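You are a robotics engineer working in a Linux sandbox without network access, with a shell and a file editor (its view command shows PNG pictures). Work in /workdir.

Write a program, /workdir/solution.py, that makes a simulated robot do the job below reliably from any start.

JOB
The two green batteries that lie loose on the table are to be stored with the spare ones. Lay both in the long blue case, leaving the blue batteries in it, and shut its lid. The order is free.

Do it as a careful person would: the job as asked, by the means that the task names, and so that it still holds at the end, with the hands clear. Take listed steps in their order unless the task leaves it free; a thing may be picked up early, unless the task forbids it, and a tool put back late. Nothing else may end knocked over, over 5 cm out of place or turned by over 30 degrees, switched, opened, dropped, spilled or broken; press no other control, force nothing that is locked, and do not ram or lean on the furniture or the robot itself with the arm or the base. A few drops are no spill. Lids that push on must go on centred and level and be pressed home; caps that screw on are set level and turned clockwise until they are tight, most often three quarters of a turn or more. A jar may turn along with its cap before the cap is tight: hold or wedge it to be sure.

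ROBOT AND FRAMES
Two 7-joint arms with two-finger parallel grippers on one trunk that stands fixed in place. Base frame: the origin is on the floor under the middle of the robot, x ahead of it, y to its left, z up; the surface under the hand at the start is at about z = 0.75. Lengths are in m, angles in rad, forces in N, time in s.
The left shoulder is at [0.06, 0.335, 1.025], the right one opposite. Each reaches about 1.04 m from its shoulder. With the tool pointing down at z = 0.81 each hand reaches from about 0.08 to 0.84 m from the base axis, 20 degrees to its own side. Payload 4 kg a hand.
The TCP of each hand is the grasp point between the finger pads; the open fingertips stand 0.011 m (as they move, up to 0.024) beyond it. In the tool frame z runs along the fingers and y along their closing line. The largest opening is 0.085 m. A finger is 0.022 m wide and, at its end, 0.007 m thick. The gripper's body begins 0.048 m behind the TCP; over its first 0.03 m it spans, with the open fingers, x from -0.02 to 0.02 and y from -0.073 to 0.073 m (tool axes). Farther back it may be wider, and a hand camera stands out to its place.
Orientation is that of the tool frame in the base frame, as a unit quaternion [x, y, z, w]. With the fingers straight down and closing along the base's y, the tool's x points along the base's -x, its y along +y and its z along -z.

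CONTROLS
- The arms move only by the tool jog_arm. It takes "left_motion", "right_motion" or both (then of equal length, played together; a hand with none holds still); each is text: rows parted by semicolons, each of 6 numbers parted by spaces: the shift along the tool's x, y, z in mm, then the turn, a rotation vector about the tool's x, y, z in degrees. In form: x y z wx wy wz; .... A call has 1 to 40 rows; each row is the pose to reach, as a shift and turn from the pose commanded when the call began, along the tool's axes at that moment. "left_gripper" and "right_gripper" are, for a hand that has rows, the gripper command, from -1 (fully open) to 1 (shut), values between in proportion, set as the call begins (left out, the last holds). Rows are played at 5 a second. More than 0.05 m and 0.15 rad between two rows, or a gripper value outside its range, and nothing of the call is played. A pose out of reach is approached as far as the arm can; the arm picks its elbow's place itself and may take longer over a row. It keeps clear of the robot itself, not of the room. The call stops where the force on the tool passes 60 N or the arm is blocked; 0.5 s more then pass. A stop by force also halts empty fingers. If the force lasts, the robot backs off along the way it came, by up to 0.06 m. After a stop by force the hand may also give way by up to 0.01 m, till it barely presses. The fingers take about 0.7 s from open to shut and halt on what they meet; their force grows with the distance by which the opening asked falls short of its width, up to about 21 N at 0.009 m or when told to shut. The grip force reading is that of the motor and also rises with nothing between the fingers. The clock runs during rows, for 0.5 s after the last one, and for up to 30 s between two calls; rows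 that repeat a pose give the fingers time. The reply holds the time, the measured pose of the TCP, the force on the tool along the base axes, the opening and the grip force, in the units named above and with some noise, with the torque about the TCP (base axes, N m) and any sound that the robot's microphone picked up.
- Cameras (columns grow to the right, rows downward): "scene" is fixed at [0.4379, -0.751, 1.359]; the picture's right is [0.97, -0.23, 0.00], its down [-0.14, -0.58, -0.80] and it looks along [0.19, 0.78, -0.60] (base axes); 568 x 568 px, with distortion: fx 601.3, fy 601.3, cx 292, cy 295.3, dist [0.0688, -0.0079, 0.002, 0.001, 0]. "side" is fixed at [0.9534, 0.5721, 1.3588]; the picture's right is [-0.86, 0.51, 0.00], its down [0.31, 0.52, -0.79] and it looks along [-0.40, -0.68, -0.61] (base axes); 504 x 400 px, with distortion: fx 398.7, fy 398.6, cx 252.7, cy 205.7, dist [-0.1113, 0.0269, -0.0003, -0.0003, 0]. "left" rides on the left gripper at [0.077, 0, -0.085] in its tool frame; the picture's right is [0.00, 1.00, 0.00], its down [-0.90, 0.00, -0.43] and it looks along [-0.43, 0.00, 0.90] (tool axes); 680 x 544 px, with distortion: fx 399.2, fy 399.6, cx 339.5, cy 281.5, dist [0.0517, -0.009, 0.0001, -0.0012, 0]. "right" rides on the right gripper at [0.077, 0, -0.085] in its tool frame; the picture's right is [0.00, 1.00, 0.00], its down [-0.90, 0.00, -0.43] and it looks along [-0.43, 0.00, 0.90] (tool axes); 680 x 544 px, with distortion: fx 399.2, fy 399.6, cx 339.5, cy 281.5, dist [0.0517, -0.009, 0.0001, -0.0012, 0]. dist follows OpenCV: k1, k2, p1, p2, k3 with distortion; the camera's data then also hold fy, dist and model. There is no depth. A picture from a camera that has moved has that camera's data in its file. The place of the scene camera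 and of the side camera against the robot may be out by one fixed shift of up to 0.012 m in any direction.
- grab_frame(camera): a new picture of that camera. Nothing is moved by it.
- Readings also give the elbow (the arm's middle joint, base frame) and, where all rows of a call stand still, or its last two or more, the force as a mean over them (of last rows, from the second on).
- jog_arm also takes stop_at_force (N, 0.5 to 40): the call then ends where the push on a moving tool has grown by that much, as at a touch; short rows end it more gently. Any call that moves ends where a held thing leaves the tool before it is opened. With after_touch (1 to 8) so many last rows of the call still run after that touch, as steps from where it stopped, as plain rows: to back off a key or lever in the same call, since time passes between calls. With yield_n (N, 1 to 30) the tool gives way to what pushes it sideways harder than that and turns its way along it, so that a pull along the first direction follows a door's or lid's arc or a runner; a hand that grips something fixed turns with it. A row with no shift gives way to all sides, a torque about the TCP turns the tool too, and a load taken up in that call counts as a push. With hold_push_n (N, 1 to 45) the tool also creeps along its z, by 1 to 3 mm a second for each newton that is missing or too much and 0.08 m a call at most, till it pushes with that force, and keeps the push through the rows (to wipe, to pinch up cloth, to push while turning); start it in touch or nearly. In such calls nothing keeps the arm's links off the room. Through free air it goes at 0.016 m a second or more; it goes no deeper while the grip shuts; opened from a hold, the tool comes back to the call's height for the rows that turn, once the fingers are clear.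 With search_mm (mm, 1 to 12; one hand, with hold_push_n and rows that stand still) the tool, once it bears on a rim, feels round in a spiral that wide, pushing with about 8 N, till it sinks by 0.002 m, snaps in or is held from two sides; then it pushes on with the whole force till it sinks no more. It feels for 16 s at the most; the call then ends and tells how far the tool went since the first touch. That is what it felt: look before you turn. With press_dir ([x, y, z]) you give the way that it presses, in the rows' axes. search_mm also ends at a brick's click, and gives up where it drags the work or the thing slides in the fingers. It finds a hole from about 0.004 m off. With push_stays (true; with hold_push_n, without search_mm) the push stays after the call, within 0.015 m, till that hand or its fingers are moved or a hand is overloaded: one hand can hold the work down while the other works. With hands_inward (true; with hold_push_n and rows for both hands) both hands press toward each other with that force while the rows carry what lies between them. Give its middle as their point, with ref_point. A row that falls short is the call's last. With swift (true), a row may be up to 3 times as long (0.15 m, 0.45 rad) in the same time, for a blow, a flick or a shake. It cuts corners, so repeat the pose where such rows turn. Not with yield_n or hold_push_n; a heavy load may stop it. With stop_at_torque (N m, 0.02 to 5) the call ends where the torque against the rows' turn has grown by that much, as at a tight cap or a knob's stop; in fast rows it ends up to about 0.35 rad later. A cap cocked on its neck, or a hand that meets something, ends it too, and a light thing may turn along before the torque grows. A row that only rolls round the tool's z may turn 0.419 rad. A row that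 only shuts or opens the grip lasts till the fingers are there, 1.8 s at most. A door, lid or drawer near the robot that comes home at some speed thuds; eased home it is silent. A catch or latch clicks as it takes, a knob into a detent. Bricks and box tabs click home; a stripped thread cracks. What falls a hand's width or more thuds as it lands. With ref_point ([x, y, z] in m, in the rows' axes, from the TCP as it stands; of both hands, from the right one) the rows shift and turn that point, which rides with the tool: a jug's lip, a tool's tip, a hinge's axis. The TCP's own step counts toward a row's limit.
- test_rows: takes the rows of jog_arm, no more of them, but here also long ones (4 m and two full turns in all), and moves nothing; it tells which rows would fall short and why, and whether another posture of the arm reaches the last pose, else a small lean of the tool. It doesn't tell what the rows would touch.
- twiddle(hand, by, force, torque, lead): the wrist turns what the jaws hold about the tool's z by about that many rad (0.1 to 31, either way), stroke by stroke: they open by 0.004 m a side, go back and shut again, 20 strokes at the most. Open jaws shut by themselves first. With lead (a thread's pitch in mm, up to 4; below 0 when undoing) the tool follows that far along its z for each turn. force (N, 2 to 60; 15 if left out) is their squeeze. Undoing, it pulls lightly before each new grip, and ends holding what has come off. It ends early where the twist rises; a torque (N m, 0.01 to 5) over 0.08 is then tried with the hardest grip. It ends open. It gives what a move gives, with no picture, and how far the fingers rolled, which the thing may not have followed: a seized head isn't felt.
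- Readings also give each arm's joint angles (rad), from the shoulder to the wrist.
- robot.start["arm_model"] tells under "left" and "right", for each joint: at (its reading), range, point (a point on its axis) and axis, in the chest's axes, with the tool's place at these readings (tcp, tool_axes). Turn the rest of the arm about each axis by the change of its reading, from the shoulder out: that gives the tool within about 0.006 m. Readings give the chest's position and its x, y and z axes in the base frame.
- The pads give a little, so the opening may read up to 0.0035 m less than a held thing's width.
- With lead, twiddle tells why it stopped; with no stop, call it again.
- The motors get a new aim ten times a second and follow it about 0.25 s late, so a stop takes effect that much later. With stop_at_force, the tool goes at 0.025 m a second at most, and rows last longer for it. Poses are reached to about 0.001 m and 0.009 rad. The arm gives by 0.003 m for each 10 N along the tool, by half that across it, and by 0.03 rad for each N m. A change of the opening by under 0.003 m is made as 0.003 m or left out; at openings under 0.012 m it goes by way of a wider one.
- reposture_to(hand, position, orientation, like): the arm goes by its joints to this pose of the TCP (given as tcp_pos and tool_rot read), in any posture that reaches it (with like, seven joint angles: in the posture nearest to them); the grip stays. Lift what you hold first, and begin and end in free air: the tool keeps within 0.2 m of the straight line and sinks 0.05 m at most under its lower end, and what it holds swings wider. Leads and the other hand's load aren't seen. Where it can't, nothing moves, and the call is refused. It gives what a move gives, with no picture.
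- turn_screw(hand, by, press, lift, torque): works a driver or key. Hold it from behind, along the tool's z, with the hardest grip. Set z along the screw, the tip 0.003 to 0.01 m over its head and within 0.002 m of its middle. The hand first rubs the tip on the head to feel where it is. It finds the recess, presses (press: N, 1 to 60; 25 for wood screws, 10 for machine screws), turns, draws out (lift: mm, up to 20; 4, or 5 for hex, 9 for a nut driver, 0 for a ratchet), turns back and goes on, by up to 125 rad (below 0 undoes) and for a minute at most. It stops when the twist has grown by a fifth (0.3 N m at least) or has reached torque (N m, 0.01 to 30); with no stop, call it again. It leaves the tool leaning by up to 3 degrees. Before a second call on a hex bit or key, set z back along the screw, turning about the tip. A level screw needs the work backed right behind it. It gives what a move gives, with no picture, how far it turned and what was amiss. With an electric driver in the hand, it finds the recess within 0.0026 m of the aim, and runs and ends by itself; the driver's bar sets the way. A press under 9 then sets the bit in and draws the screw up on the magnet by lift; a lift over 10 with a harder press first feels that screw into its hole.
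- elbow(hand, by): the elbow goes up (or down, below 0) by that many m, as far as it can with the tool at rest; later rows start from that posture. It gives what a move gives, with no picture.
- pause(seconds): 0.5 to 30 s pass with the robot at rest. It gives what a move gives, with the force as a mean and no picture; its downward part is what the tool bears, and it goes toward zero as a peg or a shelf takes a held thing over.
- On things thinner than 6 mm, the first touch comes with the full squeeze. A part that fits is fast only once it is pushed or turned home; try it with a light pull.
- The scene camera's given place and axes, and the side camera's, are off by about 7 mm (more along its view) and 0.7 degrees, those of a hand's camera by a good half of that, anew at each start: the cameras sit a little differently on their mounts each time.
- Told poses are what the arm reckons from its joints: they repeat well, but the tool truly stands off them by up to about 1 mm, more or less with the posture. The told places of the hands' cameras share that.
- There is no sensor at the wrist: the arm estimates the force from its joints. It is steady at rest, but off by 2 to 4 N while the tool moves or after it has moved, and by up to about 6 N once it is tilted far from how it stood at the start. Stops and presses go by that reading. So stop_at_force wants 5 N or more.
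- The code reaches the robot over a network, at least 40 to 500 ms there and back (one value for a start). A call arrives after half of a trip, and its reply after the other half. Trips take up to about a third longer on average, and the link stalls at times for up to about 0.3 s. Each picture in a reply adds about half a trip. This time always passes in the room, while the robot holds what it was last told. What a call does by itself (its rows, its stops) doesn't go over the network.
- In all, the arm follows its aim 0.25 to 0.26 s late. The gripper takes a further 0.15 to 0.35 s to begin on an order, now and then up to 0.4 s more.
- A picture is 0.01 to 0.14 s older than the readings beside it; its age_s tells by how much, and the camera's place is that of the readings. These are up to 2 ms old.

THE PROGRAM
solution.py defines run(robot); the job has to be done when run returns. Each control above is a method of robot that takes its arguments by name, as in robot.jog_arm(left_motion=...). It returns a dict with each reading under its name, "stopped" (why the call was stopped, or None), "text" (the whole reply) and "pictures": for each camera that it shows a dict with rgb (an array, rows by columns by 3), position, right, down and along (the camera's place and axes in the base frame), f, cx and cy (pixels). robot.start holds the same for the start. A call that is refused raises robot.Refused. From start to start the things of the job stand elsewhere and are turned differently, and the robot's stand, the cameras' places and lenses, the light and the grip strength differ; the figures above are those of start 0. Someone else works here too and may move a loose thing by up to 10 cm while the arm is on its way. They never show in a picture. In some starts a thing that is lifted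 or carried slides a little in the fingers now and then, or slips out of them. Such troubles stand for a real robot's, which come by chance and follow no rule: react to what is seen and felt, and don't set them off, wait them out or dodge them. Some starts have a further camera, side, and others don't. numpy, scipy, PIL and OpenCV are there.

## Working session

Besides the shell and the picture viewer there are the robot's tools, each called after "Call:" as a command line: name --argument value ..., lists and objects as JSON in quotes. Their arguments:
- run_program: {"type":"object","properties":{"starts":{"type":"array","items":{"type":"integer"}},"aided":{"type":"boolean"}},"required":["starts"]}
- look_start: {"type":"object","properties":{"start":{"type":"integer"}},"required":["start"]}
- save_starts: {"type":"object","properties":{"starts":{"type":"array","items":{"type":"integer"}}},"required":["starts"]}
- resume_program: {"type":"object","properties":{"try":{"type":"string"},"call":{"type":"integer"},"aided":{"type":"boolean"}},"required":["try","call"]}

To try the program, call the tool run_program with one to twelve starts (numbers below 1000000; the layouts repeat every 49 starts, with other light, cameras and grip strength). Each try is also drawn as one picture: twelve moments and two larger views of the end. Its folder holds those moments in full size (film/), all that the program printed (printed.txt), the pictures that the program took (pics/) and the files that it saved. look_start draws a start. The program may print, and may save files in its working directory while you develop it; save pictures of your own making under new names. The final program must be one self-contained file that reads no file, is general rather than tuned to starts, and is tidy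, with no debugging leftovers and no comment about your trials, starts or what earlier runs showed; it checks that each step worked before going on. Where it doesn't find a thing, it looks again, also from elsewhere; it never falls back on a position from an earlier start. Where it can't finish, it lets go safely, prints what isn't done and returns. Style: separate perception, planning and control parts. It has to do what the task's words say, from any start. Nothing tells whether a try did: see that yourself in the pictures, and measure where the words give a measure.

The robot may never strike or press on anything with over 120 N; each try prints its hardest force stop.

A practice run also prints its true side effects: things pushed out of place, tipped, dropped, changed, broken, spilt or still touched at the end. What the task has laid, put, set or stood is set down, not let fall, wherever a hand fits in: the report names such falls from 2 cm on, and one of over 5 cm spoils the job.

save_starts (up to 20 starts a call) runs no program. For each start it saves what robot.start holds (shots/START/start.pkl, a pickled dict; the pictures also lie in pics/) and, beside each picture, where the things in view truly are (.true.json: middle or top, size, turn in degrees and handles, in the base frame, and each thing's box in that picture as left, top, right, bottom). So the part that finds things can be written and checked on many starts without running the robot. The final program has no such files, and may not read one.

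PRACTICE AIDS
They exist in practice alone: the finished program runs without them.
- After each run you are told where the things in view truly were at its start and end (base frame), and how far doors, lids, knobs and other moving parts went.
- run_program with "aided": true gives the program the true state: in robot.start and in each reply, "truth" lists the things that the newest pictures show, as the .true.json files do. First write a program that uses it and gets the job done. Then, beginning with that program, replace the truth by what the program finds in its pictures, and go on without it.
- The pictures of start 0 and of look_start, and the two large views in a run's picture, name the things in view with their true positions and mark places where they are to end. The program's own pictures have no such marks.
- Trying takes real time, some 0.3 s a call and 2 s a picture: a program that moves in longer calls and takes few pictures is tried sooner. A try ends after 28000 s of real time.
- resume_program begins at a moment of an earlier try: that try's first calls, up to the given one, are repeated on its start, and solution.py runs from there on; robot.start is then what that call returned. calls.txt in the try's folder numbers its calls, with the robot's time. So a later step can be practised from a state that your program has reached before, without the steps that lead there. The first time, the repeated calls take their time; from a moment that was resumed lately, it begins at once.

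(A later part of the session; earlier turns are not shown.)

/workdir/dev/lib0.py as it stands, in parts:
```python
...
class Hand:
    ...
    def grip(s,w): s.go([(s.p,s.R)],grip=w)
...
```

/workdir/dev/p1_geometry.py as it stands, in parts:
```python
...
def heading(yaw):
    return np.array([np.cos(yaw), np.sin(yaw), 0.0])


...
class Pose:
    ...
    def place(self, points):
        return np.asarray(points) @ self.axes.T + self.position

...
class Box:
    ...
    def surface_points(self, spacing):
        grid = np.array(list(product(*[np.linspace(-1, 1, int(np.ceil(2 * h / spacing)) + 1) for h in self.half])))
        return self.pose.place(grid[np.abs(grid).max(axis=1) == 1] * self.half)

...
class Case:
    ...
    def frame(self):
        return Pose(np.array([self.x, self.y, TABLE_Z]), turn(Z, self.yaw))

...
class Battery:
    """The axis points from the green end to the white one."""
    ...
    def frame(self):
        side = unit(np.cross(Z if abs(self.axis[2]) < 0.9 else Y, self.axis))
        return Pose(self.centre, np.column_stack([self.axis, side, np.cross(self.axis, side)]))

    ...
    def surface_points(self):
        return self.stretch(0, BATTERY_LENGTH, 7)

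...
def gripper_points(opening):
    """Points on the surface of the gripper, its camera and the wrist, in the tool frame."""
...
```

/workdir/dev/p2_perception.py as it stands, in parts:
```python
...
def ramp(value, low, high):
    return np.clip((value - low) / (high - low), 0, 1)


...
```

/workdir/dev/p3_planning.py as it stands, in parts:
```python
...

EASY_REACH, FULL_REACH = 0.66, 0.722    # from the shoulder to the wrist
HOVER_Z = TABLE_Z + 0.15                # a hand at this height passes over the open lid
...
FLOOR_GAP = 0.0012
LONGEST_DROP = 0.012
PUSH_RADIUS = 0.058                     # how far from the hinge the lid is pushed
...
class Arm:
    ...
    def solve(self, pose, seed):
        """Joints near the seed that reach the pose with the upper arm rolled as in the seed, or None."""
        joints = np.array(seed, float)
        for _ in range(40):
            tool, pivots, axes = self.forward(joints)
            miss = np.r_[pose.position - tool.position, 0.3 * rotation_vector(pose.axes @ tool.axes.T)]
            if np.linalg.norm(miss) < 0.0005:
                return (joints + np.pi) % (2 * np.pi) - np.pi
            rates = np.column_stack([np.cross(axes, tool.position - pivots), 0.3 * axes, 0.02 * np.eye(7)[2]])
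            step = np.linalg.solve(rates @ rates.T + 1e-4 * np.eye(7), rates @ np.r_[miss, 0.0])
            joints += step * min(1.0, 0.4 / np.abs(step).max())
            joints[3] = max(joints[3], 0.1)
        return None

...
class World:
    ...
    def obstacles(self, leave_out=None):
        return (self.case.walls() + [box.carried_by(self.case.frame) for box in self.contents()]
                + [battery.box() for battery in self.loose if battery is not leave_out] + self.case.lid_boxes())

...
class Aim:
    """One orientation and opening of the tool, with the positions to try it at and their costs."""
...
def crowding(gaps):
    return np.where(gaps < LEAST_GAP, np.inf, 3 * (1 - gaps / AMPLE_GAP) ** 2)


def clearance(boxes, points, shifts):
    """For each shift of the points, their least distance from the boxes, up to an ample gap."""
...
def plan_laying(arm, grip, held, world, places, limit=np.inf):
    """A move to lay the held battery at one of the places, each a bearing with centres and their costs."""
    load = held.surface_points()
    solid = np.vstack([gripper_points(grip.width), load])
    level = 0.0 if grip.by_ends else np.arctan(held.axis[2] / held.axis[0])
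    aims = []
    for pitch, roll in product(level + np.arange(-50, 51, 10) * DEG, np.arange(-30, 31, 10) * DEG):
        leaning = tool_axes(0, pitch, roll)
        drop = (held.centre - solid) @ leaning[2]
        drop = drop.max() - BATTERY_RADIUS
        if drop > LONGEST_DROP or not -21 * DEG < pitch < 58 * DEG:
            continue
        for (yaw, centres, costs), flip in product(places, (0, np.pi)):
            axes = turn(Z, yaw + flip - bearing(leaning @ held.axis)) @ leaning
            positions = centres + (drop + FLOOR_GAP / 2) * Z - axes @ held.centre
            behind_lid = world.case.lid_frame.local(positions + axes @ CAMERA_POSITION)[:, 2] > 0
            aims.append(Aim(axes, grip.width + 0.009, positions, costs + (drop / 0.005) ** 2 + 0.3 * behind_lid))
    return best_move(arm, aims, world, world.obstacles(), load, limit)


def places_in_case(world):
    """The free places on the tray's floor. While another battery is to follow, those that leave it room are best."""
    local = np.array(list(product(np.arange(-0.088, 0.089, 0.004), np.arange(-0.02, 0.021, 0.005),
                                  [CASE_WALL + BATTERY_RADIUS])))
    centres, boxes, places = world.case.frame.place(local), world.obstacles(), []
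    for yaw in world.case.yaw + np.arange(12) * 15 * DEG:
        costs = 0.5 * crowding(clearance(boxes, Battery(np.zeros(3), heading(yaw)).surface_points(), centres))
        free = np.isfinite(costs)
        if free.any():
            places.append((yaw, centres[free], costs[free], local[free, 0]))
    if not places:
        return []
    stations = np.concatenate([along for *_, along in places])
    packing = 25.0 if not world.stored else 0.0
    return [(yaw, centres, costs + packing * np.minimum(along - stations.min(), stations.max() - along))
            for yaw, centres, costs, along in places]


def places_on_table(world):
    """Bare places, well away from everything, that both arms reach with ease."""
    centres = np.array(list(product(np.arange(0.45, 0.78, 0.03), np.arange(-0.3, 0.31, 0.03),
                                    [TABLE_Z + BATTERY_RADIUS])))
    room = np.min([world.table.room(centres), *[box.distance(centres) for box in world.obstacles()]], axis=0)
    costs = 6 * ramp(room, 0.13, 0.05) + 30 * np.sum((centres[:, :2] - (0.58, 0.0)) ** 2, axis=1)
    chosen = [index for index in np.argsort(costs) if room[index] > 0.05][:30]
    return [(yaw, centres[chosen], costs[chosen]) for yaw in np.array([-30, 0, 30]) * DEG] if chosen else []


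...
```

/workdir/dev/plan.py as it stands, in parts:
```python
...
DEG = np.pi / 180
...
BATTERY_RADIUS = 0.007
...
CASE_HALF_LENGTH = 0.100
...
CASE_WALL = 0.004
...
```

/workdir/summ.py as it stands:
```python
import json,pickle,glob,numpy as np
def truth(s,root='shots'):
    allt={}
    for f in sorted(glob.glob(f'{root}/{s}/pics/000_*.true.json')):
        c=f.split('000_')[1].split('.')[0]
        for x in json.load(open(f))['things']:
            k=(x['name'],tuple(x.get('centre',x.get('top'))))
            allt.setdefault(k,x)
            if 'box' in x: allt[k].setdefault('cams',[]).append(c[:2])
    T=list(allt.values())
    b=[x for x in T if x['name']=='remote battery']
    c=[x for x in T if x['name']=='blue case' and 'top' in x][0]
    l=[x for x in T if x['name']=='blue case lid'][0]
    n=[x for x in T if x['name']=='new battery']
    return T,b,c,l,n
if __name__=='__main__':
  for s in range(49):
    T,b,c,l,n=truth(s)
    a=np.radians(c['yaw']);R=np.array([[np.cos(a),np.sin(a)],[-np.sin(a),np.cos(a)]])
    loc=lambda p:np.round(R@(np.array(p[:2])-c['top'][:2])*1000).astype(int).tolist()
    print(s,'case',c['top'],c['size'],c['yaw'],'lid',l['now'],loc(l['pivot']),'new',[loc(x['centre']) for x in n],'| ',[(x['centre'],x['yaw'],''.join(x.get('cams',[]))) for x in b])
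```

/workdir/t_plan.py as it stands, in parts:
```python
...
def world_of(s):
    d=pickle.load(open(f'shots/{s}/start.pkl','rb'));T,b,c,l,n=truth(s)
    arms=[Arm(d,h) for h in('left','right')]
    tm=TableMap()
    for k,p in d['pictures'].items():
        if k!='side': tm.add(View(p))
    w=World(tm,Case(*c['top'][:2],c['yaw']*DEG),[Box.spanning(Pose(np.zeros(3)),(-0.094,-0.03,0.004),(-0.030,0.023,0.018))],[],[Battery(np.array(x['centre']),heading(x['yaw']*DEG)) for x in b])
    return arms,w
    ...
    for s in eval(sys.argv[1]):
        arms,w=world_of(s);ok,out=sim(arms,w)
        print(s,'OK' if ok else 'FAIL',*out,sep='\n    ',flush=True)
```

```bash
cd /workdir && python - <<'EOF'
p='/workdir/dev/p3_planning.py';s=open(p).read()
s=s.replace("rates @ np.r_[miss, 0.0])","rates @ np.r_[miss, 0.02 * (seed[2] - joints[2])])")
s=s.replace("np.arange(-30, 31, 10) * DEG):","np.arange(-50, 51, 10) * DEG):")
s=s.replace("LONGEST_DROP = 0.012","LONGEST_DROP = 0.016")
s=s.replace("solid = np.vstack([gripper_points(grip.width), load])","opening = grip.width + 0.008\n    solid = np.vstack([gripper_points(grip.width), gripper_points(opening), load])")
s=s.replace("Aim(axes, grip.width + 0.009, positions","Aim(axes, opening, positions")
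s=s.replace("EASY_REACH, FULL_REACH = 0.66, 0.722","EASY_REACH, FULL_REACH = 0.66, 0.726")
open(p,'w').write(s)
EOF
(python t_plan.py "range(0,49,2)" > /tmp/a.txt &  sleep 1; python t_plan.py "range(1,49,2)" > /tmp/b.txt; wait); sleep 20; cat /tmp/a.txt /tmp/b.txt | grep -v "view\|push" | cut -c1-200
```

```text
1594
0
    OK
    side -10 skew0 pick[r c0.2 tilt10 r0.678 q3 0.0 q6 1.3] lay[r c1.3 tilt10 r0.538 q3 -0.0 q6 1.2] at [60  0 12] yaw-90 gap10.5 t2.2+0.3
    side -10 skew0 pick[l c0.4 tilt10 r0.690 q3 0.0 q6 1.4] lay[l c0.9 tilt10 r0.645 q3 -0.0 q6 1.1] at [16  0 12] yaw-75 gap9.3 t1.9+0.3
2
    OK
    side 30 skew0 pick[r c0.5 tilt30 r0.658 q3 -0.0 q6 1.0] lay[r c3.1 tilt28 r0.688 q3 0.0 q6 1.4] at [ 8  0 16] yaw75 gap8.3 t3.0+0.4
    side 54 skew-12 pick[l c2.5 tilt54 r0.710 q3 0.0 q6 0.7] RELAY[l c1.9 tilt54 r0.510 q3 0.0 q6 1.1] at [630  90 758] yaw-20 gap12.0 t7.0+0.2
    side 10 skew0 pick[r c0.0 tilt10 r0.654 q3 -0.0 q6 1.1] lay[r c3.3 tilt20 r0.699 q3 -0.0 q6 1.3] at [48  0 15] yaw-75 gap2.8 t6.0+0.4
4
    FAIL
    NO TRANSFER
6
    OK
    side 47 skew0 pick[l c1.0 tilt47 r0.676 q3 -0.1 q6 0.2] lay[l c2.1 tilt48 r0.540 q3 -0.0 q6 0.8] at [ 0  0 13] yaw120 gap9.2 t2.1+0.2
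    side -10 skew0 pick[l c0.4 tilt10 r0.687 q3 0.0 q6 1.4] lay[l c0.7 tilt10 r0.637 q3 -0.0 q6 1.3] at [60  0 12] yaw-90 gap10.5 t1.4+0.2
8
    OK
    END 36 skew-0 pick[r c1.4 tilt36 r0.655 q3 -0.0 q6 0.6] lay[r c1.9 tilt10 r0.704 q3 -0.0 q6 1.7] at [40  0 11] yaw180 gap12.0 t1.2+0.3
    END 20 skew0 pick[l c1.0 tilt20 r0.594 q3 0.0 q6 1.2] lay[l c2.0 tilt0 r0.515 q3 -0.0 q6 1.0] at [ 40 -20  12] yaw-0 gap4.0 t0.7+0.2
10
    OK
    END 20 skew0 pick[l c1.7 tilt20 r0.701 q3 -0.0 q6 1.3] lay[l c1.5 tilt0 r0.670 q3 -0.0 q6 1.4] at [ 44 -10  12] yaw-180 gap7.5 t4.8+0.2
    side 20 skew0 pick[l c0.2 tilt20 r0.622 q3 -0.0 q6 0.8] lay[l c4.9 tilt0 r0.670 q3 -0.0 q6 1.6] at [-4 -5 20] yaw-90 gap4.0 t4.9+0.5
12
    OK
    side -10 skew0 pick[r c0.1 tilt10 r0.664 q3 0.0 q6 1.3] lay[r c1.3 tilt10 r0.602 q3 0.0 q6 1.1] at [60  0 12] yaw-90 gap10.5 t1.9+0.2
    side -10 skew0 pick[l c0.2 tilt10 r0.672 q3 0.0 q6 1.3] lay[l c0.9 tilt10 r0.530 q3 0.0 q6 0.8] at [16  0 12] yaw-75 gap9.3 t1.5+0.3
14
    OK
    side 30 skew0 pick[r c0.4 tilt30 r0.643 q3 -0.0 q6 0.7] lay[r c1.6 tilt31 r0.550 q3 -0.0 q6 0.4] at [64  0 13] yaw120 gap8.0 t0.8+0.3
    side 39 skew0 pick[l c0.7 tilt39 r0.671 q3 -0.0 q6 1.0] lay[l c1.1 tilt39 r0.505 q3 0.0 q6 0.4] at [16  0 12] yaw60 gap9.4 t0.8+0.2
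16
    OK
    side 30 skew0 pick[l c0.5 tilt30 r0.672 q3 -0.0 q6 1.1] lay[l c1.6 tilt31 r0.644 q3 -0.0 q6 1.2] at [64  0 13] yaw120 gap8.0 t3.1+0.2
    side 20 skew0 pick[l c0.2 tilt20 r0.588 q3 -0.0 q6 0.7] lay[l c1.4 tilt22 r0.660 q3 0.0 q6 1.0] at [12  0 13] yaw105 gap10.7 t2.8+0.3
18
    OK
    side -10 skew0 pick[r c0.1 tilt10 r0.556 q3 -0.4 q6 0.9] lay[r c1.6 tilt14 r0.677 q3 -0.0 q6 1.3] at [60  0 13] yaw-90 gap8.9 t1.7+0.2
    side -10 skew0 pick[l c0.2 tilt10 r0.667 q3 0.0 q6 1.3] lay[l c0.9 tilt10 r0.654 q3 0.0 q6 1.1] at [16  0 12] yaw-75 gap9.3 t1.2+0.2
20
    OK
    side 39 skew-12 pick[r c1.1 tilt39 r0.658 q3 -0.0 q6 1.4] lay[r c1.8 tilt39 r0.642 q3 -0.0 q6 0.4] at [ 8  0 12] yaw60 gap9.4 t1.8+0.2
    side 30 skew-12 pick[l c1.0 tilt30 r0.678 q3 -0.0 q6 0.7] lay[l c3.7 tilt44 r0.695 q3 -0.0 q6 0.8] at [56  0 17] yaw60 gap5.8 t2.0+0.2
22
    OK
    side 30 skew0 pick[r c0.4 tilt30 r0.555 q3 0.0 q6 1.0] lay[r c2.0 tilt30 r0.681 q3 -0.0 q6 0.9] at [ 4  0 12] yaw90 gap8.5 t3.0+0.3
    side 47 skew0 pick[l c1.0 tilt47 r0.465 q3 -0.0 q6 -0.6] lay[l c1.7 tilt48 r0.676 q3 -0.0 q6 0.9] at [60  0 13] yaw60 gap7.8 t1.9+0.2
24
    OK
    side 20 skew0 pick[r c0.2 tilt20 r0.654 q3 -0.0 q6 1.2] lay[r c2.3 tilt22 r0.680 q3 -0.0 q6 1.2] at [ 8  0 13] yaw75 gap9.8 t1.9+0.3
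    side 20 skew-0 pick[l c1.1 tilt20 r0.711 q3 -0.0 q6 1.1] lay[l c1.9 tilt22 r0.672 q3 0.4 q6 1.5] at [56  0 15] yaw90 gap9.5 t1.3+0.3
26
    OK
    side -10 skew0 pick[r c0.1 tilt10 r0.597 q3 -0.0 q6 1.2] lay[r c1.4 tilt10 r0.675 q3 -0.4 q6 1.2] at [60  0 12] yaw-90 gap10.5 t2.6+0.2
    side 20 skew0 pick[l c0.2 tilt20 r0.614 q3 0.0 q6 1.0] lay[l c1.1 tilt20 r0.657 q3 -0.0 q6 1.1] at [ 8  0 12] yaw90 gap12.0 t1.5+0.3
28
    OK
    side -10 skew0 pick[r c0.1 tilt10 r0.646 q3 -0.0 q6 1.3] lay[r c2.1 tilt14 r0.674 q3 -0.0 q6 1.6] at [ 4  0 13] yaw-90 gap7.2 t3.1+0.3
    side -10 skew0 pick[l c0.1 tilt10 r0.522 q3 0.0 q6 0.9] lay[l c0.8 tilt10 r0.673 q3 -0.0 q6 1.7] at [56  0 12] yaw-90 gap12.0 t1.5+0.3
30
    OK
    side 20 skew0 pick[r c0.2 tilt20 r0.491 q3 -0.0 q6 0.6] lay[r c1.6 tilt20 r0.665 q3 -0.0 q6 1.0] at [60  0 12] yaw90 gap10.5 t2.3+0.2
    side -10 skew0 pick[l c0.3 tilt10 r0.679 q3 -0.0 q6 1.5] lay[l c1.1 tilt10 r0.685 q3 0.0 q6 1.2] at [12  0 12] yaw-75 gap9.3 t1.3+0.2
32
    OK
    side -10 skew0 pick[r c0.4 tilt10 r0.592 q3 0.0 q6 1.1] lay[r c1.4 tilt10 r0.674 q3 -0.0 q6 1.6] at [60  0 12] yaw-90 gap10.5 t1.9+0.2
    side -10 skew0 pick[l c0.2 tilt10 r0.667 q3 0.8 q6 1.3] lay[l c0.9 tilt10 r0.519 q3 -0.0 q6 0.9] at [16  0 12] yaw-75 gap9.3 t1.3+0.3
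34
    OK
    side 39 skew12 pick[r c1.5 tilt39 r0.673 q3 -0.0 q6 1.2] lay[r c1.7 tilt39 r0.590 q3 0.0 q6 1.3] at [ 4  0 12] yaw120 gap8.5 t1.0+0.2
    side -10 skew0 pick[l c0.1 tilt10 r0.609 q3 0.0 q6 1.1] lay[l c0.9 tilt14 r0.658 q3 -0.0 q6 1.1] at [60  0 13] yaw-90 gap8.9 t1.5+0.2
36
    OK
    END 36 skew0 pick[r c1.4 tilt36 r0.637 q3 0.0 q6 0.6] RELAY[r c0.3 tilt0 r0.616 q3 -0.0 q6 1.3] at [570   0 758] yaw-119 gap12.0 t10.2+0.0
    END 20 skew0 pick[l c1.0 tilt20 r0.624 q3 -0.0 q6 1.4] lay[l c3.3 tilt14 r0.692 q3 -0.0 q6 1.2] at [ 44 -15  16] yaw-180 gap4.4 t8.5+0.3
    END 36 skew0 pick[l c1.4 tilt36 r0.541 q3 0.0 q6 1.3] lay[l c6.2 tilt20 r0.722 q3 -0.0 q6 1.6] at [48  5 20] yaw-180 gap3.0 t8.4+0.3
38
    OK
    side -10 skew0 pick[r c0.1 tilt10 r0.618 q3 0.0 q6 1.2] lay[r c1.3 tilt10 r0.659 q3 -0.0 q6 1.6] at [60  0 12] yaw-90 gap10.5 t1.9+0.2
    side -10 skew0 pick[r c0.3 tilt10 r0.673 q3 -0.0 q6 1.6] lay[r c0.9 tilt10 r0.645 q3 -0.0 q6 1.7] at [12  0 12] yaw-75 gap9.3 t2.8+0.3
40
    OK
    END 50 skew0 pick[r c2.0 tilt50 r0.680 q3 -0.0 q6 0.7] lay[r c1.5 tilt30 r0.654 q3 -0.0 q6 0.8] at [ 40 -10  12] yaw-0 gap12.0 t0.3+0.1
    side 39 skew0 pick[l c0.9 tilt39 r0.615 q3 -0.0 q6 0.6] lay[l c4.2 tilt35 r0.689 q3 -0.0 q6 1.0] at [ 0  0 16] yaw90 gap1.8 t2.8+0.3
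42
    OK
    side 47 skew0 pick[l c1.5 tilt47 r0.699 q3 -0.0 q6 0.5] lay[l c3.0 tilt48 r0.661 q3 0.0 q6 1.3] at [60  0 13] yaw135 gap5.4 t9.6+0.3
    side 20 skew0 pick[l c0.2 tilt20 r0.616 q3 -0.0 q6 1.1] lay[l c2.9 tilt22 r0.689 q3 0.0 q6 1.3] at [ 4 -5 15] yaw105 gap7.5 t5.4+0.4
44
    OK
    side -10 skew0 pick[r c0.1 tilt10 r0.587 q3 -0.0 q6 1.4] lay[r c1.3 tilt10 r0.579 q3 -0.0 q6 1.2] at [60  0 12] yaw-90 gap10.5 t2.7+0.3
    side 20 skew-0 pick[l c0.2 tilt20 r0.671 q3 -0.0 q6 1.3] lay[l c1.1 tilt20 r0.312 q3 -0.0 q6 0.5] at [ 8  0 12] yaw90 gap12.0 t2.4+0.7
46
    OK
    side 39 skew0 pick[r c0.7 tilt39 r0.566 q3 0.0 q6 0.9] lay[r c1.8 tilt39 r0.667 q3 -0.0 q6 0.6] at [ 8  0 12] yaw60 gap9.4 t2.8+0.2
    END 20 skew0 pick[l c1.0 tilt20 r0.671 q3 -0.0 q6 1.0] RELAY[l c0.0 tilt0 r0.610 q3 -0.0 q6 1.2] at [570   0 758] yaw-12 gap12.0 t3.8+0.0
    side 47 skew0 pick[r c1.0 tilt47 r0.543 q3 0.0 q6 1.1] lay[r c1.7 tilt48 r0.663 q3 -0.0 q6 0.3] at [60  0 13] yaw60 gap7.8 t3.6+0.2
48
    OK
    side 30 skew0 pick[r c0.5 tilt30 r0.597 q3 -0.0 q6 1.1] lay[r c1.6 tilt31 r0.672 q3 -0.0 q6 0.9] at [64  0 13] yaw120 gap8.0 t2.5+0.3
    side 20 skew0 pick[l c0.2 tilt20 r0.495 q3 -0.0 q6 0.6] lay[l c1.5 tilt22 r0.666 q3 -0.0 q6 0.9] at [ 8  0 13] yaw75 gap9.8 t3.2+0.3
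1594
1
    OK
    side -10 skew0 pick[r c0.1 tilt10 r0.657 q3 -0.0 q6 1.5] lay[r c1.3 tilt10 r0.593 q3 0.0 q6 1.1] at [60  0 12] yaw-90 gap10.5 t2.9+0.3
    side -10 skew0 pick[l c0.4 tilt10 r0.687 q3 -0.8 q6 1.4] lay[l c0.9 tilt10 r0.673 q3 0.0 q6 1.7] at [12  0 12] yaw-75 gap9.3 t1.9+0.3
3
    OK
    END 50 skew-0 pick[l c2.0 tilt50 r0.679 q3 -0.1 q6 0.1] lay[l c2.1 tilt0 r0.697 q3 -0.0 q6 1.6] at [44 -5 12] yaw-180 gap6.6 t0.3+0.3
    side 20 skew0 pick[r c0.2 tilt20 r0.618 q3 -0.0 q6 1.0] lay[r c4.0 tilt31 r0.683 q3 0.0 q6 1.8] at [ 0  0 16] yaw60 gap1.6 t7.2+0.6
5
    OK
    side -10 skew-0 pick[r c0.2 tilt10 r0.619 q3 0.0 q6 1.2] lay[r c1.3 tilt10 r0.654 q3 0.0 q6 1.3] at [60  0 12] yaw-90 gap10.5 t2.0+0.2
    side 20 skew0 pick[l c0.2 tilt20 r0.634 q3 -0.0 q6 0.8] lay[l c1.1 tilt20 r0.596 q3 -0.0 q6 0.7] at [16  0 12] yaw90 gap11.5 t1.4+0.4
7
    OK
    side 47 skew12 pick[r c1.9 tilt47 r0.697 q3 0.0 q6 0.4] lay[r c2.1 tilt48 r0.668 q3 0.0 q6 0.4] at [ 0  0 13] yaw120 gap9.2 t0.6+0.2
    side 20 skew0 pick[l c0.3 tilt20 r0.616 q3 -0.0 q6 1.2] lay[l c1.1 tilt20 r0.650 q3 -0.0 q6 0.9] at [52  0 12] yaw90 gap11.2 t2.7+0.3
9
    OK
    side 30 skew0 pick[r c0.4 tilt30 r0.643 q3 -0.0 q6 0.7] lay[r c3.1 tilt28 r0.687 q3 0.0 q6 1.5] at [ 8  0 16] yaw75 gap8.3 t4.1+0.4
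    side -10 skew0 pick[l c0.4 tilt10 r0.677 q3 0.0 q6 1.2] lay[l c0.7 tilt10 r0.580 q3 -0.0 q6 1.4] at [56  0 12] yaw-90 gap12.0 t1.3+0.2
11
    OK
    side 0 skew0 pick[r c0.0 tilt0 r0.578 q3 0.0 q6 1.2] lay[r c2.2 tilt10 r0.684 q3 -0.0 q6 1.5] at [60 -5 13] yaw-90 gap7.9 t2.3+0.3
    side 30 skew0 pick[l c0.5 tilt30 r0.673 q3 -0.0 q6 1.2] lay[l c4.2 tilt44 r0.717 q3 0.0 q6 1.1] at [12  0 17] yaw120 gap6.4 t4.4+0.4
13
    OK
    END 50 skew0 pick[l c3.2 tilt50 r0.723 q3 -0.0 q6 0.6] lay[l c1.5 tilt10 r0.689 q3 -0.0 q6 1.8] at [40  0 12] yaw180 gap12.0 t2.5+0.2
    END 36 skew0 pick[l c1.8 tilt36 r0.696 q3 -0.0 q6 0.7] lay[l c2.0 tilt0 r0.641 q3 -0.8 q6 1.4] at [ 40 -20  12] yaw-0 gap4.0 t0.4+0.2
15
    OK
    side 10 skew0 pick[l c0.7 tilt10 r0.702 q3 -0.0 q6 1.3] lay[l c6.4 tilt31 r0.721 q3 -0.0 q6 1.3] at [ 4  0 19] yaw-90 gap3.2 t4.8+0.4
    side 10 skew0 pick[l c0.1 tilt10 r0.460 q3 -0.0 q6 0.8] lay[l c7.2 tilt40 r0.724 q3 0.0 q6 1.2] at [48 -5 20] yaw90 gap3.8 t4.1+0.4
17
    OK
    side 39 skew0 pick[r c1.1 tilt39 r0.695 q3 -0.0 q6 1.0] lay[r c1.7 tilt39 r0.430 q3 -0.0 q6 -0.2] at [ 4  0 12] yaw120 gap8.5 t1.1+0.3
    side 39 skew-12 pick[r c1.5 tilt39 r0.693 q3 -0.0 q6 1.1] lay[r c1.1 tilt39 r0.417 q3 -0.0 q6 -0.2] at [56  0 12] yaw120 gap9.4 t1.2+0.2
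19
    OK
    side 20 skew0 pick[r c0.2 tilt20 r0.626 q3 -0.0 q6 1.3] lay[r c6.4 tilt31 r0.725 q3 -0.0 q6 1.5] at [12 -5 18] yaw75 gap8.0 t8.1+0.7
    side 39 skew0 pick[r c1.2 tilt39 r0.698 q3 -0.0 q6 0.6] lay[r c9.3 tilt22 r0.719 q3 -0.0 q6 1.3] at [80 -5 22] yaw-75 gap2.0 t9.8+0.6
21
    OK
    END 50 skew-0 pick[l c1.9 tilt50 r0.654 q3 0.0 q6 0.7] lay[l c3.0 tilt14 r0.665 q3 -0.0 q6 1.1] at [ 44 -10  16] yaw180 gap4.6 t9.8+0.4
    side 10 skew0 pick[l c0.1 tilt10 r0.486 q3 -0.0 q6 0.8] lay[l c6.9 tilt31 r0.712 q3 -0.8 q6 1.6] at [-12  -5  19] yaw105 gap2.4 t6.4+0.5
23
    OK
    side 39 skew0 pick[r c0.7 tilt39 r0.456 q3 -0.0 q6 -0.1] lay[r c2.1 tilt40 r0.673 q3 -0.0 q6 0.9] at [ 8  0 13] yaw60 gap8.3 t2.8+0.2
    side -10 skew0 pick[l c0.2 tilt10 r0.604 q3 -0.8 q6 1.1] lay[l c4.6 tilt30 r0.715 q3 0.0 q6 1.3] at [56 -5 17] yaw105 gap7.2 t3.9+0.3
25
    OK
    side -10 skew0 pick[r c0.1 tilt10 r0.643 q3 -0.0 q6 1.6] lay[r c1.3 tilt10 r0.644 q3 -0.0 q6 1.5] at [60  0 12] yaw-90 gap10.5 t2.1+0.3
    side 47 skew0 pick[r c1.2 tilt47 r0.685 q3 -0.0 q6 0.4] lay[r c1.6 tilt47 r0.619 q3 0.0 q6 1.6] at [16  0 12] yaw60 gap7.3 t6.5+0.2
27
    OK
    side -10 skew0 pick[l c0.1 tilt10 r0.642 q3 0.0 q6 1.4] lay[l c1.3 tilt10 r0.521 q3 -0.0 q6 1.2] at [60  0 12] yaw-90 gap10.5 t2.9+0.3
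    side 39 skew0 pick[l c1.0 tilt39 r0.690 q3 -0.0 q6 1.0] lay[l c1.1 tilt39 r0.616 q3 0.0 q6 1.8] at [16  0 12] yaw120 gap9.4 t0.9+0.4
29
    OK
    side 39 skew0 pick[r c0.7 tilt39 r0.525 q3 0.0 q6 0.8] lay[r c1.8 tilt39 r0.630 q3 -0.1 q6 0.3] at [ 8  0 12] yaw60 gap9.4 t3.1+0.2
    side 39 skew0 pick[r c0.7 tilt39 r0.549 q3 0.0 q6 0.5] lay[r c1.3 tilt39 r0.665 q3 -0.0 q6 0.5] at [56  0 12] yaw75 gap8.6 t2.4+0.2
31
    OK
    side 30 skew0 pick[r c0.4 tilt30 r0.662 q3 -0.0 q6 1.3] lay[r c5.0 tilt44 r0.717 q3 -0.0 q6 1.0] at [ 8  0 17] yaw60 gap6.1 t5.4+0.3
    side 47 skew12 pick[r c1.7 tilt47 r0.687 q3 0.0 q6 1.6] lay[r c5.5 tilt50 r0.725 q3 -0.0 q6 0.9] at [52 -5 16] yaw45 gap3.1 t6.1+0.2
33
    OK
    END 36 skew-0 pick[r c1.4 tilt36 r0.645 q3 -0.0 q6 0.4] lay[r c1.2 tilt10 r0.631 q3 0.0 q6 1.2] at [40  0 11] yaw180 gap12.0 t0.5+0.1
    END 20 skew0 pick[l c1.0 tilt20 r0.624 q3 -0.0 q6 0.8] lay[l c2.2 tilt10 r0.639 q3 -0.0 q6 1.1] at [ 40 -20  11] yaw-0 gap3.6 t1.6+0.1
35
    OK
    side -10 skew-0 pick[r c0.2 tilt10 r0.660 q3 -0.0 q6 1.4] lay[r c1.5 tilt14 r0.651 q3 0.0 q6 1.1] at [60  0 13] yaw-90 gap8.9 t1.3+0.2
    side 30 skew0 pick[l c0.4 tilt30 r0.596 q3 0.0 q6 1.2] lay[l c1.0 tilt31 r0.659 q3 -0.0 q6 0.7] at [12  0 13] yaw120 gap8.8 t2.5+0.3
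37
    OK
    side -10 skew0 pick[r c0.1 tilt10 r0.550 q3 0.0 q6 0.9] lay[r c1.3 tilt10 r0.581 q3 -0.0 q6 1.1] at [60  0 12] yaw-90 gap10.5 t3.8+0.3
    side 20 skew0 pick[l c0.3 tilt20 r0.615 q3 0.0 q6 1.2] lay[l c3.1 tilt22 r0.685 q3 -0.0 q6 1.4] at [ 8 -5 15] yaw75 gap7.5 t4.7+0.5
39
    OK
    side 39 skew0 pick[r c0.7 tilt39 r0.630 q3 -0.0 q6 1.1] lay[r c2.2 tilt40 r0.685 q3 -0.0 q6 1.4] at [ 8  0 13] yaw60 gap8.3 t5.7+0.3
    side 20 skew0 pick[l c0.3 tilt20 r0.670 q3 -0.0 q6 0.9] RELAY[l c0.7 tilt20 r0.522 q3 -0.0 q6 0.6] at [630  60 758] yaw-65 gap12.0 t6.3+0.0
    side -10 skew0 pick[r c0.2 tilt10 r0.670 q3 0.0 q6 1.4] lay[r c2.5 tilt22 r0.700 q3 -0.0 q6 1.2] at [56  0 16] yaw-90 gap6.8 t4.4+0.3
41
    OK
    side -10 skew0 pick[r c0.1 tilt10 r0.650 q3 0.0 q6 1.3] lay[r c1.4 tilt10 r0.675 q3 -0.0 q6 1.5] at [60  0 12] yaw-90 gap10.5 t1.8+0.3
    side 39 skew-12 pick[r c1.2 tilt39 r0.669 q3 -0.0 q6 0.9] lay[r c1.2 tilt39 r0.676 q3 0.0 q6 1.5] at [16  0 12] yaw120 gap9.4 t0.9+0.3
43
    OK
    END 50 skew0 pick[l c2.1 tilt50 r0.685 q3 -0.0 q6 0.4] lay[l c1.2 tilt10 r0.562 q3 -0.0 q6 1.1] at [40  0 12] yaw180 gap12.0 t1.8+0.2
    END 20 skew0 pick[l c1.5 tilt20 r0.592 q3 -0.0 q6 1.0] lay[l c2.1 tilt0 r0.560 q3 0.0 q6 1.1] at [ 40 -20  12] yaw-0 gap4.0 t4.4+0.2
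45
    OK
    side 10 skew0 pick[l c0.4 tilt10 r0.691 q3 -0.0 q6 1.3] lay[l c5.8 tilt30 r0.722 q3 -0.0 q6 1.2] at [60  0 17] yaw-90 gap2.3 t8.1+0.3
    side 0 skew0 pick[l c0.3 tilt0 r0.687 q3 -0.0 q6 1.5] lay[l c11.5 tilt44 r0.725 q3 0.0 q6 1.0] at [20 -5 24] yaw105 gap2.1 t7.7+0.5
47
    OK
    side -10 skew0 pick[r c1.2 tilt10 r0.713 q3 0.0 q6 1.6] lay[r c1.3 tilt10 r0.620 q3 0.0 q6 1.1] at [60  0 12] yaw-90 gap10.5 t1.8+0.3
    END 36 skew-0 pick[l c1.4 tilt36 r0.673 q3 -0.0 q6 0.5] lay[l c2.7 tilt10 r0.666 q3 0.0 q6 1.2] at [16  0 16] yaw180 gap2.3 t0.5+0.3
```

```bash
cd /workdir && python - <<'EOF'
p='/workdir/dev/p3_planning.py';s=open(p).read()
a=s.index('def places_in_case');b=s.index('def places_on_table')
s=s[:a]+'''def places_in_case(world):
    """The free places on the tray's floor. While another battery is to follow, those that leave it room are best."""
    local = np.array(list(product(np.arange(-0.088, 0.089, 0.004), np.arange(-0.02, 0.021, 0.004),
                                  [CASE_WALL + BATTERY_RADIUS])))
    centres, boxes, places = world.case.frame.place(local), world.obstacles(), []
    stations = np.arange(CASE_WALL - CASE_HALF_LENGTH, CASE_HALF_LENGTH - CASE_WALL, 0.002)
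    for box in world.spares:
        stations = stations[np.abs(stations - box.pose.position[0]) > box.half[0]]
    for angle in np.arange(12) * 15 * DEG:
        lying = Battery(np.zeros(3), heading(world.case.yaw + angle)).surface_points()
        costs = 0.5 * crowding(clearance(boxes, lying, centres))
        if not world.stored:
            beyond = (stations - local[:, :1]) / (lying @ world.case.frame.axes[:, 0]).max()
            costs += 3 * ramp(0.002 * np.maximum((beyond > 1).sum(axis=1), (beyond < -1).sum(axis=1)), 0.085, 0.04) ** 2
        free = np.isfinite(costs)
        if free.any():
            places.append((world.case.yaw + angle, centres[free], costs[free]))
    return places


'''+s[b:]
open(p,'w').write(s)
s=open('t_plan.py').read()
s=s.replace("arms,w=world_of(s);ok","arms,w=world_of(s);w.case.lid=float(sys.argv[2] if len(sys.argv)>2 else 80)*DEG;ok")
open('t_plan.py','w').write(s)
EOF
L="[4,45,19,15,31,36,21,11,23,10,3]"; python t_plan.py $L 80 > /tmp/a.txt &  sleep 1; python t_plan.py $L 93 > /tmp/b.txt; wait; cat /tmp/a.txt /tmp/b.txt | grep -v "view\|push\|OK" | cut -c1-200
```

```text
1594
4
    FAIL
    NO TRANSFER
45
    side 10 skew0 pick[l c0.4 tilt10 r0.691 q3 -0.0 q6 1.3] lay[l c5.1 tilt30 r0.725 q3 -0.0 q6 1.2] at [60 -4 17] yaw-90 gap4.1 t7.8+0.3
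    side 20 skew0 pick[l c0.2 tilt20 r0.583 q3 -0.0 q6 0.8] lay[l c7.7 tilt40 r0.725 q3 0.0 q6 1.0] at [16 -4 19] yaw105 gap2.3 t6.0+0.5
19
    side 10 skew0 pick[r c0.0 tilt10 r0.625 q3 -0.0 q6 1.3] lay[r c5.9 tilt31 r0.720 q3 -0.0 q6 1.5] at [ 8  0 19] yaw-90 gap5.6 t10.3+0.8
    side 39 skew0 pick[r c1.2 tilt39 r0.698 q3 -0.0 q6 0.6] lay[r c9.1 tilt22 r0.718 q3 -0.0 q6 1.3] at [80 -4 22] yaw-75 gap1.9 t13.7+0.7
15
    side 20 skew0 pick[l c0.2 tilt20 r0.650 q3 -0.0 q6 0.9] lay[l c5.9 tilt31 r0.725 q3 0.0 q6 1.3] at [ 8 -4 18] yaw75 gap6.3 t5.1+0.6
    side 10 skew0 pick[l c0.1 tilt10 r0.460 q3 -0.0 q6 0.8] lay[l c7.7 tilt40 r0.726 q3 0.0 q6 1.2] at [52 -4 20] yaw90 gap2.3 t5.2+0.4
31
    side 39 skew0 pick[r c0.7 tilt39 r0.660 q3 -0.0 q6 1.4] lay[r c4.3 tilt50 r0.709 q3 -0.0 q6 0.9] at [ 8 -4 16] yaw45 gap6.8 t6.1+0.4
    side 39 skew12 pick[r c1.3 tilt39 r0.684 q3 0.0 q6 1.5] lay[r c6.3 tilt52 r0.722 q3 -0.0 q6 0.8] at [60 -8 17] yaw45 gap2.5 t7.5+0.3
36
    END 36 skew0 pick[r c1.4 tilt36 r0.637 q3 0.0 q6 0.6] RELAY[r c0.3 tilt0 r0.616 q3 -0.0 q6 1.3] at [570   0 758] yaw-119 gap12.0 t12.8+0.0
    side -10 skew0 pick[l c0.1 tilt10 r0.553 q3 -0.4 q6 0.9] lay[l c4.4 tilt20 r0.701 q3 -0.0 q6 1.5] at [64 -4 15] yaw-75 gap2.2 t9.9+0.6
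    END 20 skew0 pick[l c1.0 tilt20 r0.527 q3 -0.0 q6 1.1] lay[l c5.7 tilt22 r0.689 q3 -0.0 q6 1.2] at [  8 -16  20] yaw-180 gap1.7 t11.4+0.4
21
    END 36 skew-0 pick[l c1.7 tilt36 r0.692 q3 0.0 q6 0.9] lay[l c3.8 tilt14 r0.665 q3 -0.0 q6 1.1] at [ 48 -12  16] yaw180 gap3.0 t13.8+0.5
    side 10 skew0 pick[l c0.1 tilt10 r0.486 q3 -0.0 q6 0.8] lay[l c6.8 tilt31 r0.711 q3 -0.8 q6 1.6] at [-12  -4  19] yaw105 gap2.5 t9.6+0.7
11
    side 0 skew0 pick[r c0.0 tilt0 r0.578 q3 0.0 q6 1.2] lay[r c1.5 tilt10 r0.683 q3 -0.0 q6 1.5] at [60 -4 13] yaw-90 gap7.0 t2.2+0.3
    side 30 skew0 pick[l c0.5 tilt30 r0.673 q3 -0.0 q6 1.2] lay[l c4.2 tilt44 r0.717 q3 0.0 q6 1.1] at [12  0 17] yaw120 gap6.4 t5.5+0.5
23
    side 39 skew0 pick[r c0.7 tilt39 r0.456 q3 -0.0 q6 -0.1] lay[r c1.8 tilt40 r0.673 q3 -0.0 q6 0.9] at [ 8  0 13] yaw60 gap8.3 t3.1+0.2
    side -10 skew0 pick[l c0.2 tilt10 r0.604 q3 -0.8 q6 1.1] lay[l c4.6 tilt30 r0.714 q3 0.0 q6 1.3] at [56 -4 17] yaw105 gap6.2 t4.7+0.3
10
    side 10 skew0 pick[l c1.6 tilt10 r0.724 q3 0.0 q6 1.5] lay[l c1.7 tilt10 r0.662 q3 -0.0 q6 1.5] at [60 -4 16] yaw-90 gap7.9 t5.3+0.4
    side -10 skew0 pick[l c0.2 tilt10 r0.677 q3 0.8 q6 1.3] lay[l c3.4 tilt10 r0.685 q3 -0.0 q6 1.7] at [28 -4 16] yaw-75 gap3.3 t5.3+0.8
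3
    END 50 skew-0 pick[l c2.0 tilt50 r0.679 q3 -0.1 q6 0.1] lay[l c2.7 tilt0 r0.699 q3 -0.0 q6 1.6] at [44 -8 12] yaw-180 gap6.8 t0.5+0.4
    side 20 skew0 pick[r c0.2 tilt20 r0.618 q3 -0.0 q6 1.0] lay[r c4.0 tilt31 r0.683 q3 0.0 q6 1.8] at [ 0  0 16] yaw60 gap1.6 t8.0+0.6
1594
4
    FAIL
    side 10 skew0 pick[r c0.0 tilt10 r0.656 q3 -0.0 q6 1.3] RELAY[r c0.4 tilt10 r0.610 q3 -0.0 q6 1.2] at [600   0 758] yaw-139 gap12.0 t7.3+0.0
    side 20 skew0 pick[l c0.2 tilt20 r0.524 q3 -0.0 q6 0.6] lay[l c6.6 tilt40 r0.707 q3 -0.0 q6 0.7] at [60 -4 19] yaw-75 gap2.0 t5.3+0.4
    NO TRANSFER
45
    side 20 skew0 pick[l c0.2 tilt20 r0.647 q3 -0.0 q6 1.0] lay[l c3.6 tilt31 r0.712 q3 -0.0 q6 1.0] at [56  0 18] yaw-105 gap7.9 t6.1+0.3
    side 20 skew0 pick[l c0.2 tilt20 r0.583 q3 -0.0 q6 0.8] lay[l c7.1 tilt40 r0.725 q3 0.0 q6 1.0] at [12  0 19] yaw105 gap1.6 t5.3+0.4
19
    side 10 skew0 pick[r c0.0 tilt10 r0.625 q3 -0.0 q6 1.3] lay[r c2.1 tilt20 r0.710 q3 -0.0 q6 1.4] at [ 8  0 15] yaw-90 gap8.7 t2.3+0.3
    side 30 skew0 pick[l c0.4 tilt30 r0.366 q3 0.0 q6 0.5] lay[l c4.7 tilt28 r0.716 q3 -0.0 q6 1.3] at [60 -4 16] yaw-105 gap2.8 t7.1+0.5
15
    side -10 skew0 pick[l c0.8 tilt10 r0.702 q3 0.0 q6 1.3] lay[l c3.0 tilt30 r0.701 q3 0.0 q6 1.1] at [12  0 17] yaw90 gap9.7 t3.6+0.2
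    side 10 skew0 pick[l c0.1 tilt10 r0.460 q3 -0.0 q6 0.8] lay[l c5.7 tilt31 r0.723 q3 0.0 q6 1.1] at [60  0 19] yaw90 gap4.4 t4.2+0.3
31
    side -10 skew0 pick[r c0.3 tilt10 r0.679 q3 0.0 q6 1.4] lay[r c3.4 tilt30 r0.714 q3 0.0 q6 0.8] at [12  0 17] yaw90 gap9.7 t4.1+0.2
    side 30 skew12 pick[r c1.0 tilt30 r0.683 q3 0.0 q6 1.5] lay[r c4.6 tilt44 r0.725 q3 -0.0 q6 0.8] at [56 -4 17] yaw45 gap5.5 t5.3+0.3
36
    END 36 skew0 pick[r c1.4 tilt36 r0.637 q3 0.0 q6 0.6] RELAY[r c0.3 tilt0 r0.616 q3 -0.0 q6 1.3] at [570   0 758] yaw-119 gap12.0 t6.2+0.0
    side 10 skew0 pick[l c0.0 tilt10 r0.553 q3 -0.0 q6 0.9] lay[l c1.4 tilt14 r0.675 q3 -0.0 q6 1.3] at [60 -4 13] yaw-90 gap7.3 t3.0+0.3
    side 10 skew0 pick[l c0.0 tilt10 r0.468 q3 -0.0 q6 0.7] lay[l c2.4 tilt20 r0.719 q3 -0.0 q6 1.5] at [16  0 15] yaw-90 gap8.7 t3.5+0.4
21
    side 0 skew0 pick[r c0.0 tilt0 r0.634 q3 -0.0 q6 1.3] RELAY[r c0.3 tilt0 r0.595 q3 -0.0 q6 1.2] at [570 -30 758] yaw-120 gap12.0 t6.2+0.0
    side 0 skew0 pick[l c0.0 tilt0 r0.627 q3 -0.0 q6 1.3] lay[l c1.1 tilt10 r0.702 q3 -0.0 q6 1.6] at [56  0 13] yaw-90 gap12.0 t2.5+0.2
    side 0 skew0 pick[l c0.0 tilt0 r0.542 q3 -0.0 q6 1.1] lay[l c1.3 tilt10 r0.711 q3 -0.0 q6 1.6] at [ 8  0 13] yaw-90 gap12.0 t2.6+0.2
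11
    side 0 skew0 pick[r c0.0 tilt0 r0.578 q3 0.0 q6 1.2] lay[r c0.5 tilt10 r0.681 q3 -0.0 q6 1.4] at [56  0 13] yaw-90 gap12.0 t0.8+0.2
    side 39 skew0 pick[l c0.7 tilt39 r0.661 q3 0.0 q6 1.2] lay[l c2.6 tilt43 r0.681 q3 0.0 q6 0.8] at [12 -4 16] yaw135 gap7.4 t2.2+0.3
23
    side 30 skew0 pick[r c0.5 tilt30 r0.497 q3 -0.0 q6 0.3] lay[r c1.6 tilt31 r0.689 q3 -0.0 q6 0.9] at [ 8  0 13] yaw60 gap9.3 t2.6+0.2
    side -10 skew0 pick[l c0.2 tilt10 r0.604 q3 -0.8 q6 1.1] lay[l c2.8 tilt22 r0.704 q3 0.0 q6 1.1] at [60  0 16] yaw105 gap7.6 t2.4+0.2
10
    side 20 skew0 pick[l c0.5 tilt20 r0.685 q3 -0.0 q6 1.1] lay[l c1.4 tilt22 r0.634 q3 -0.0 q6 1.3] at [56  0 15] yaw-105 gap9.2 t2.0+0.3
    side 10 skew0 pick[l c0.1 tilt10 r0.677 q3 -0.0 q6 1.2] lay[l c0.9 tilt10 r0.656 q3 -0.0 q6 1.5] at [ 8  0 16] yaw-90 gap11.5 t1.1+0.3
3
    END 50 skew-0 pick[l c2.0 tilt50 r0.679 q3 -0.1 q6 0.1] lay[l c2.1 tilt0 r0.686 q3 -0.0 q6 1.5] at [44  8 12] yaw-180 gap8.5 t0.4+0.3
    END 0 skew0 pick[r c1.2 tilt0 r0.696 q3 -0.0 q6 1.6] lay[r c0.8 tilt0 r0.647 q3 -0.0 q6 1.4] at [ 36 -16  12] yaw-180 gap6.0 t4.8+0.1
```

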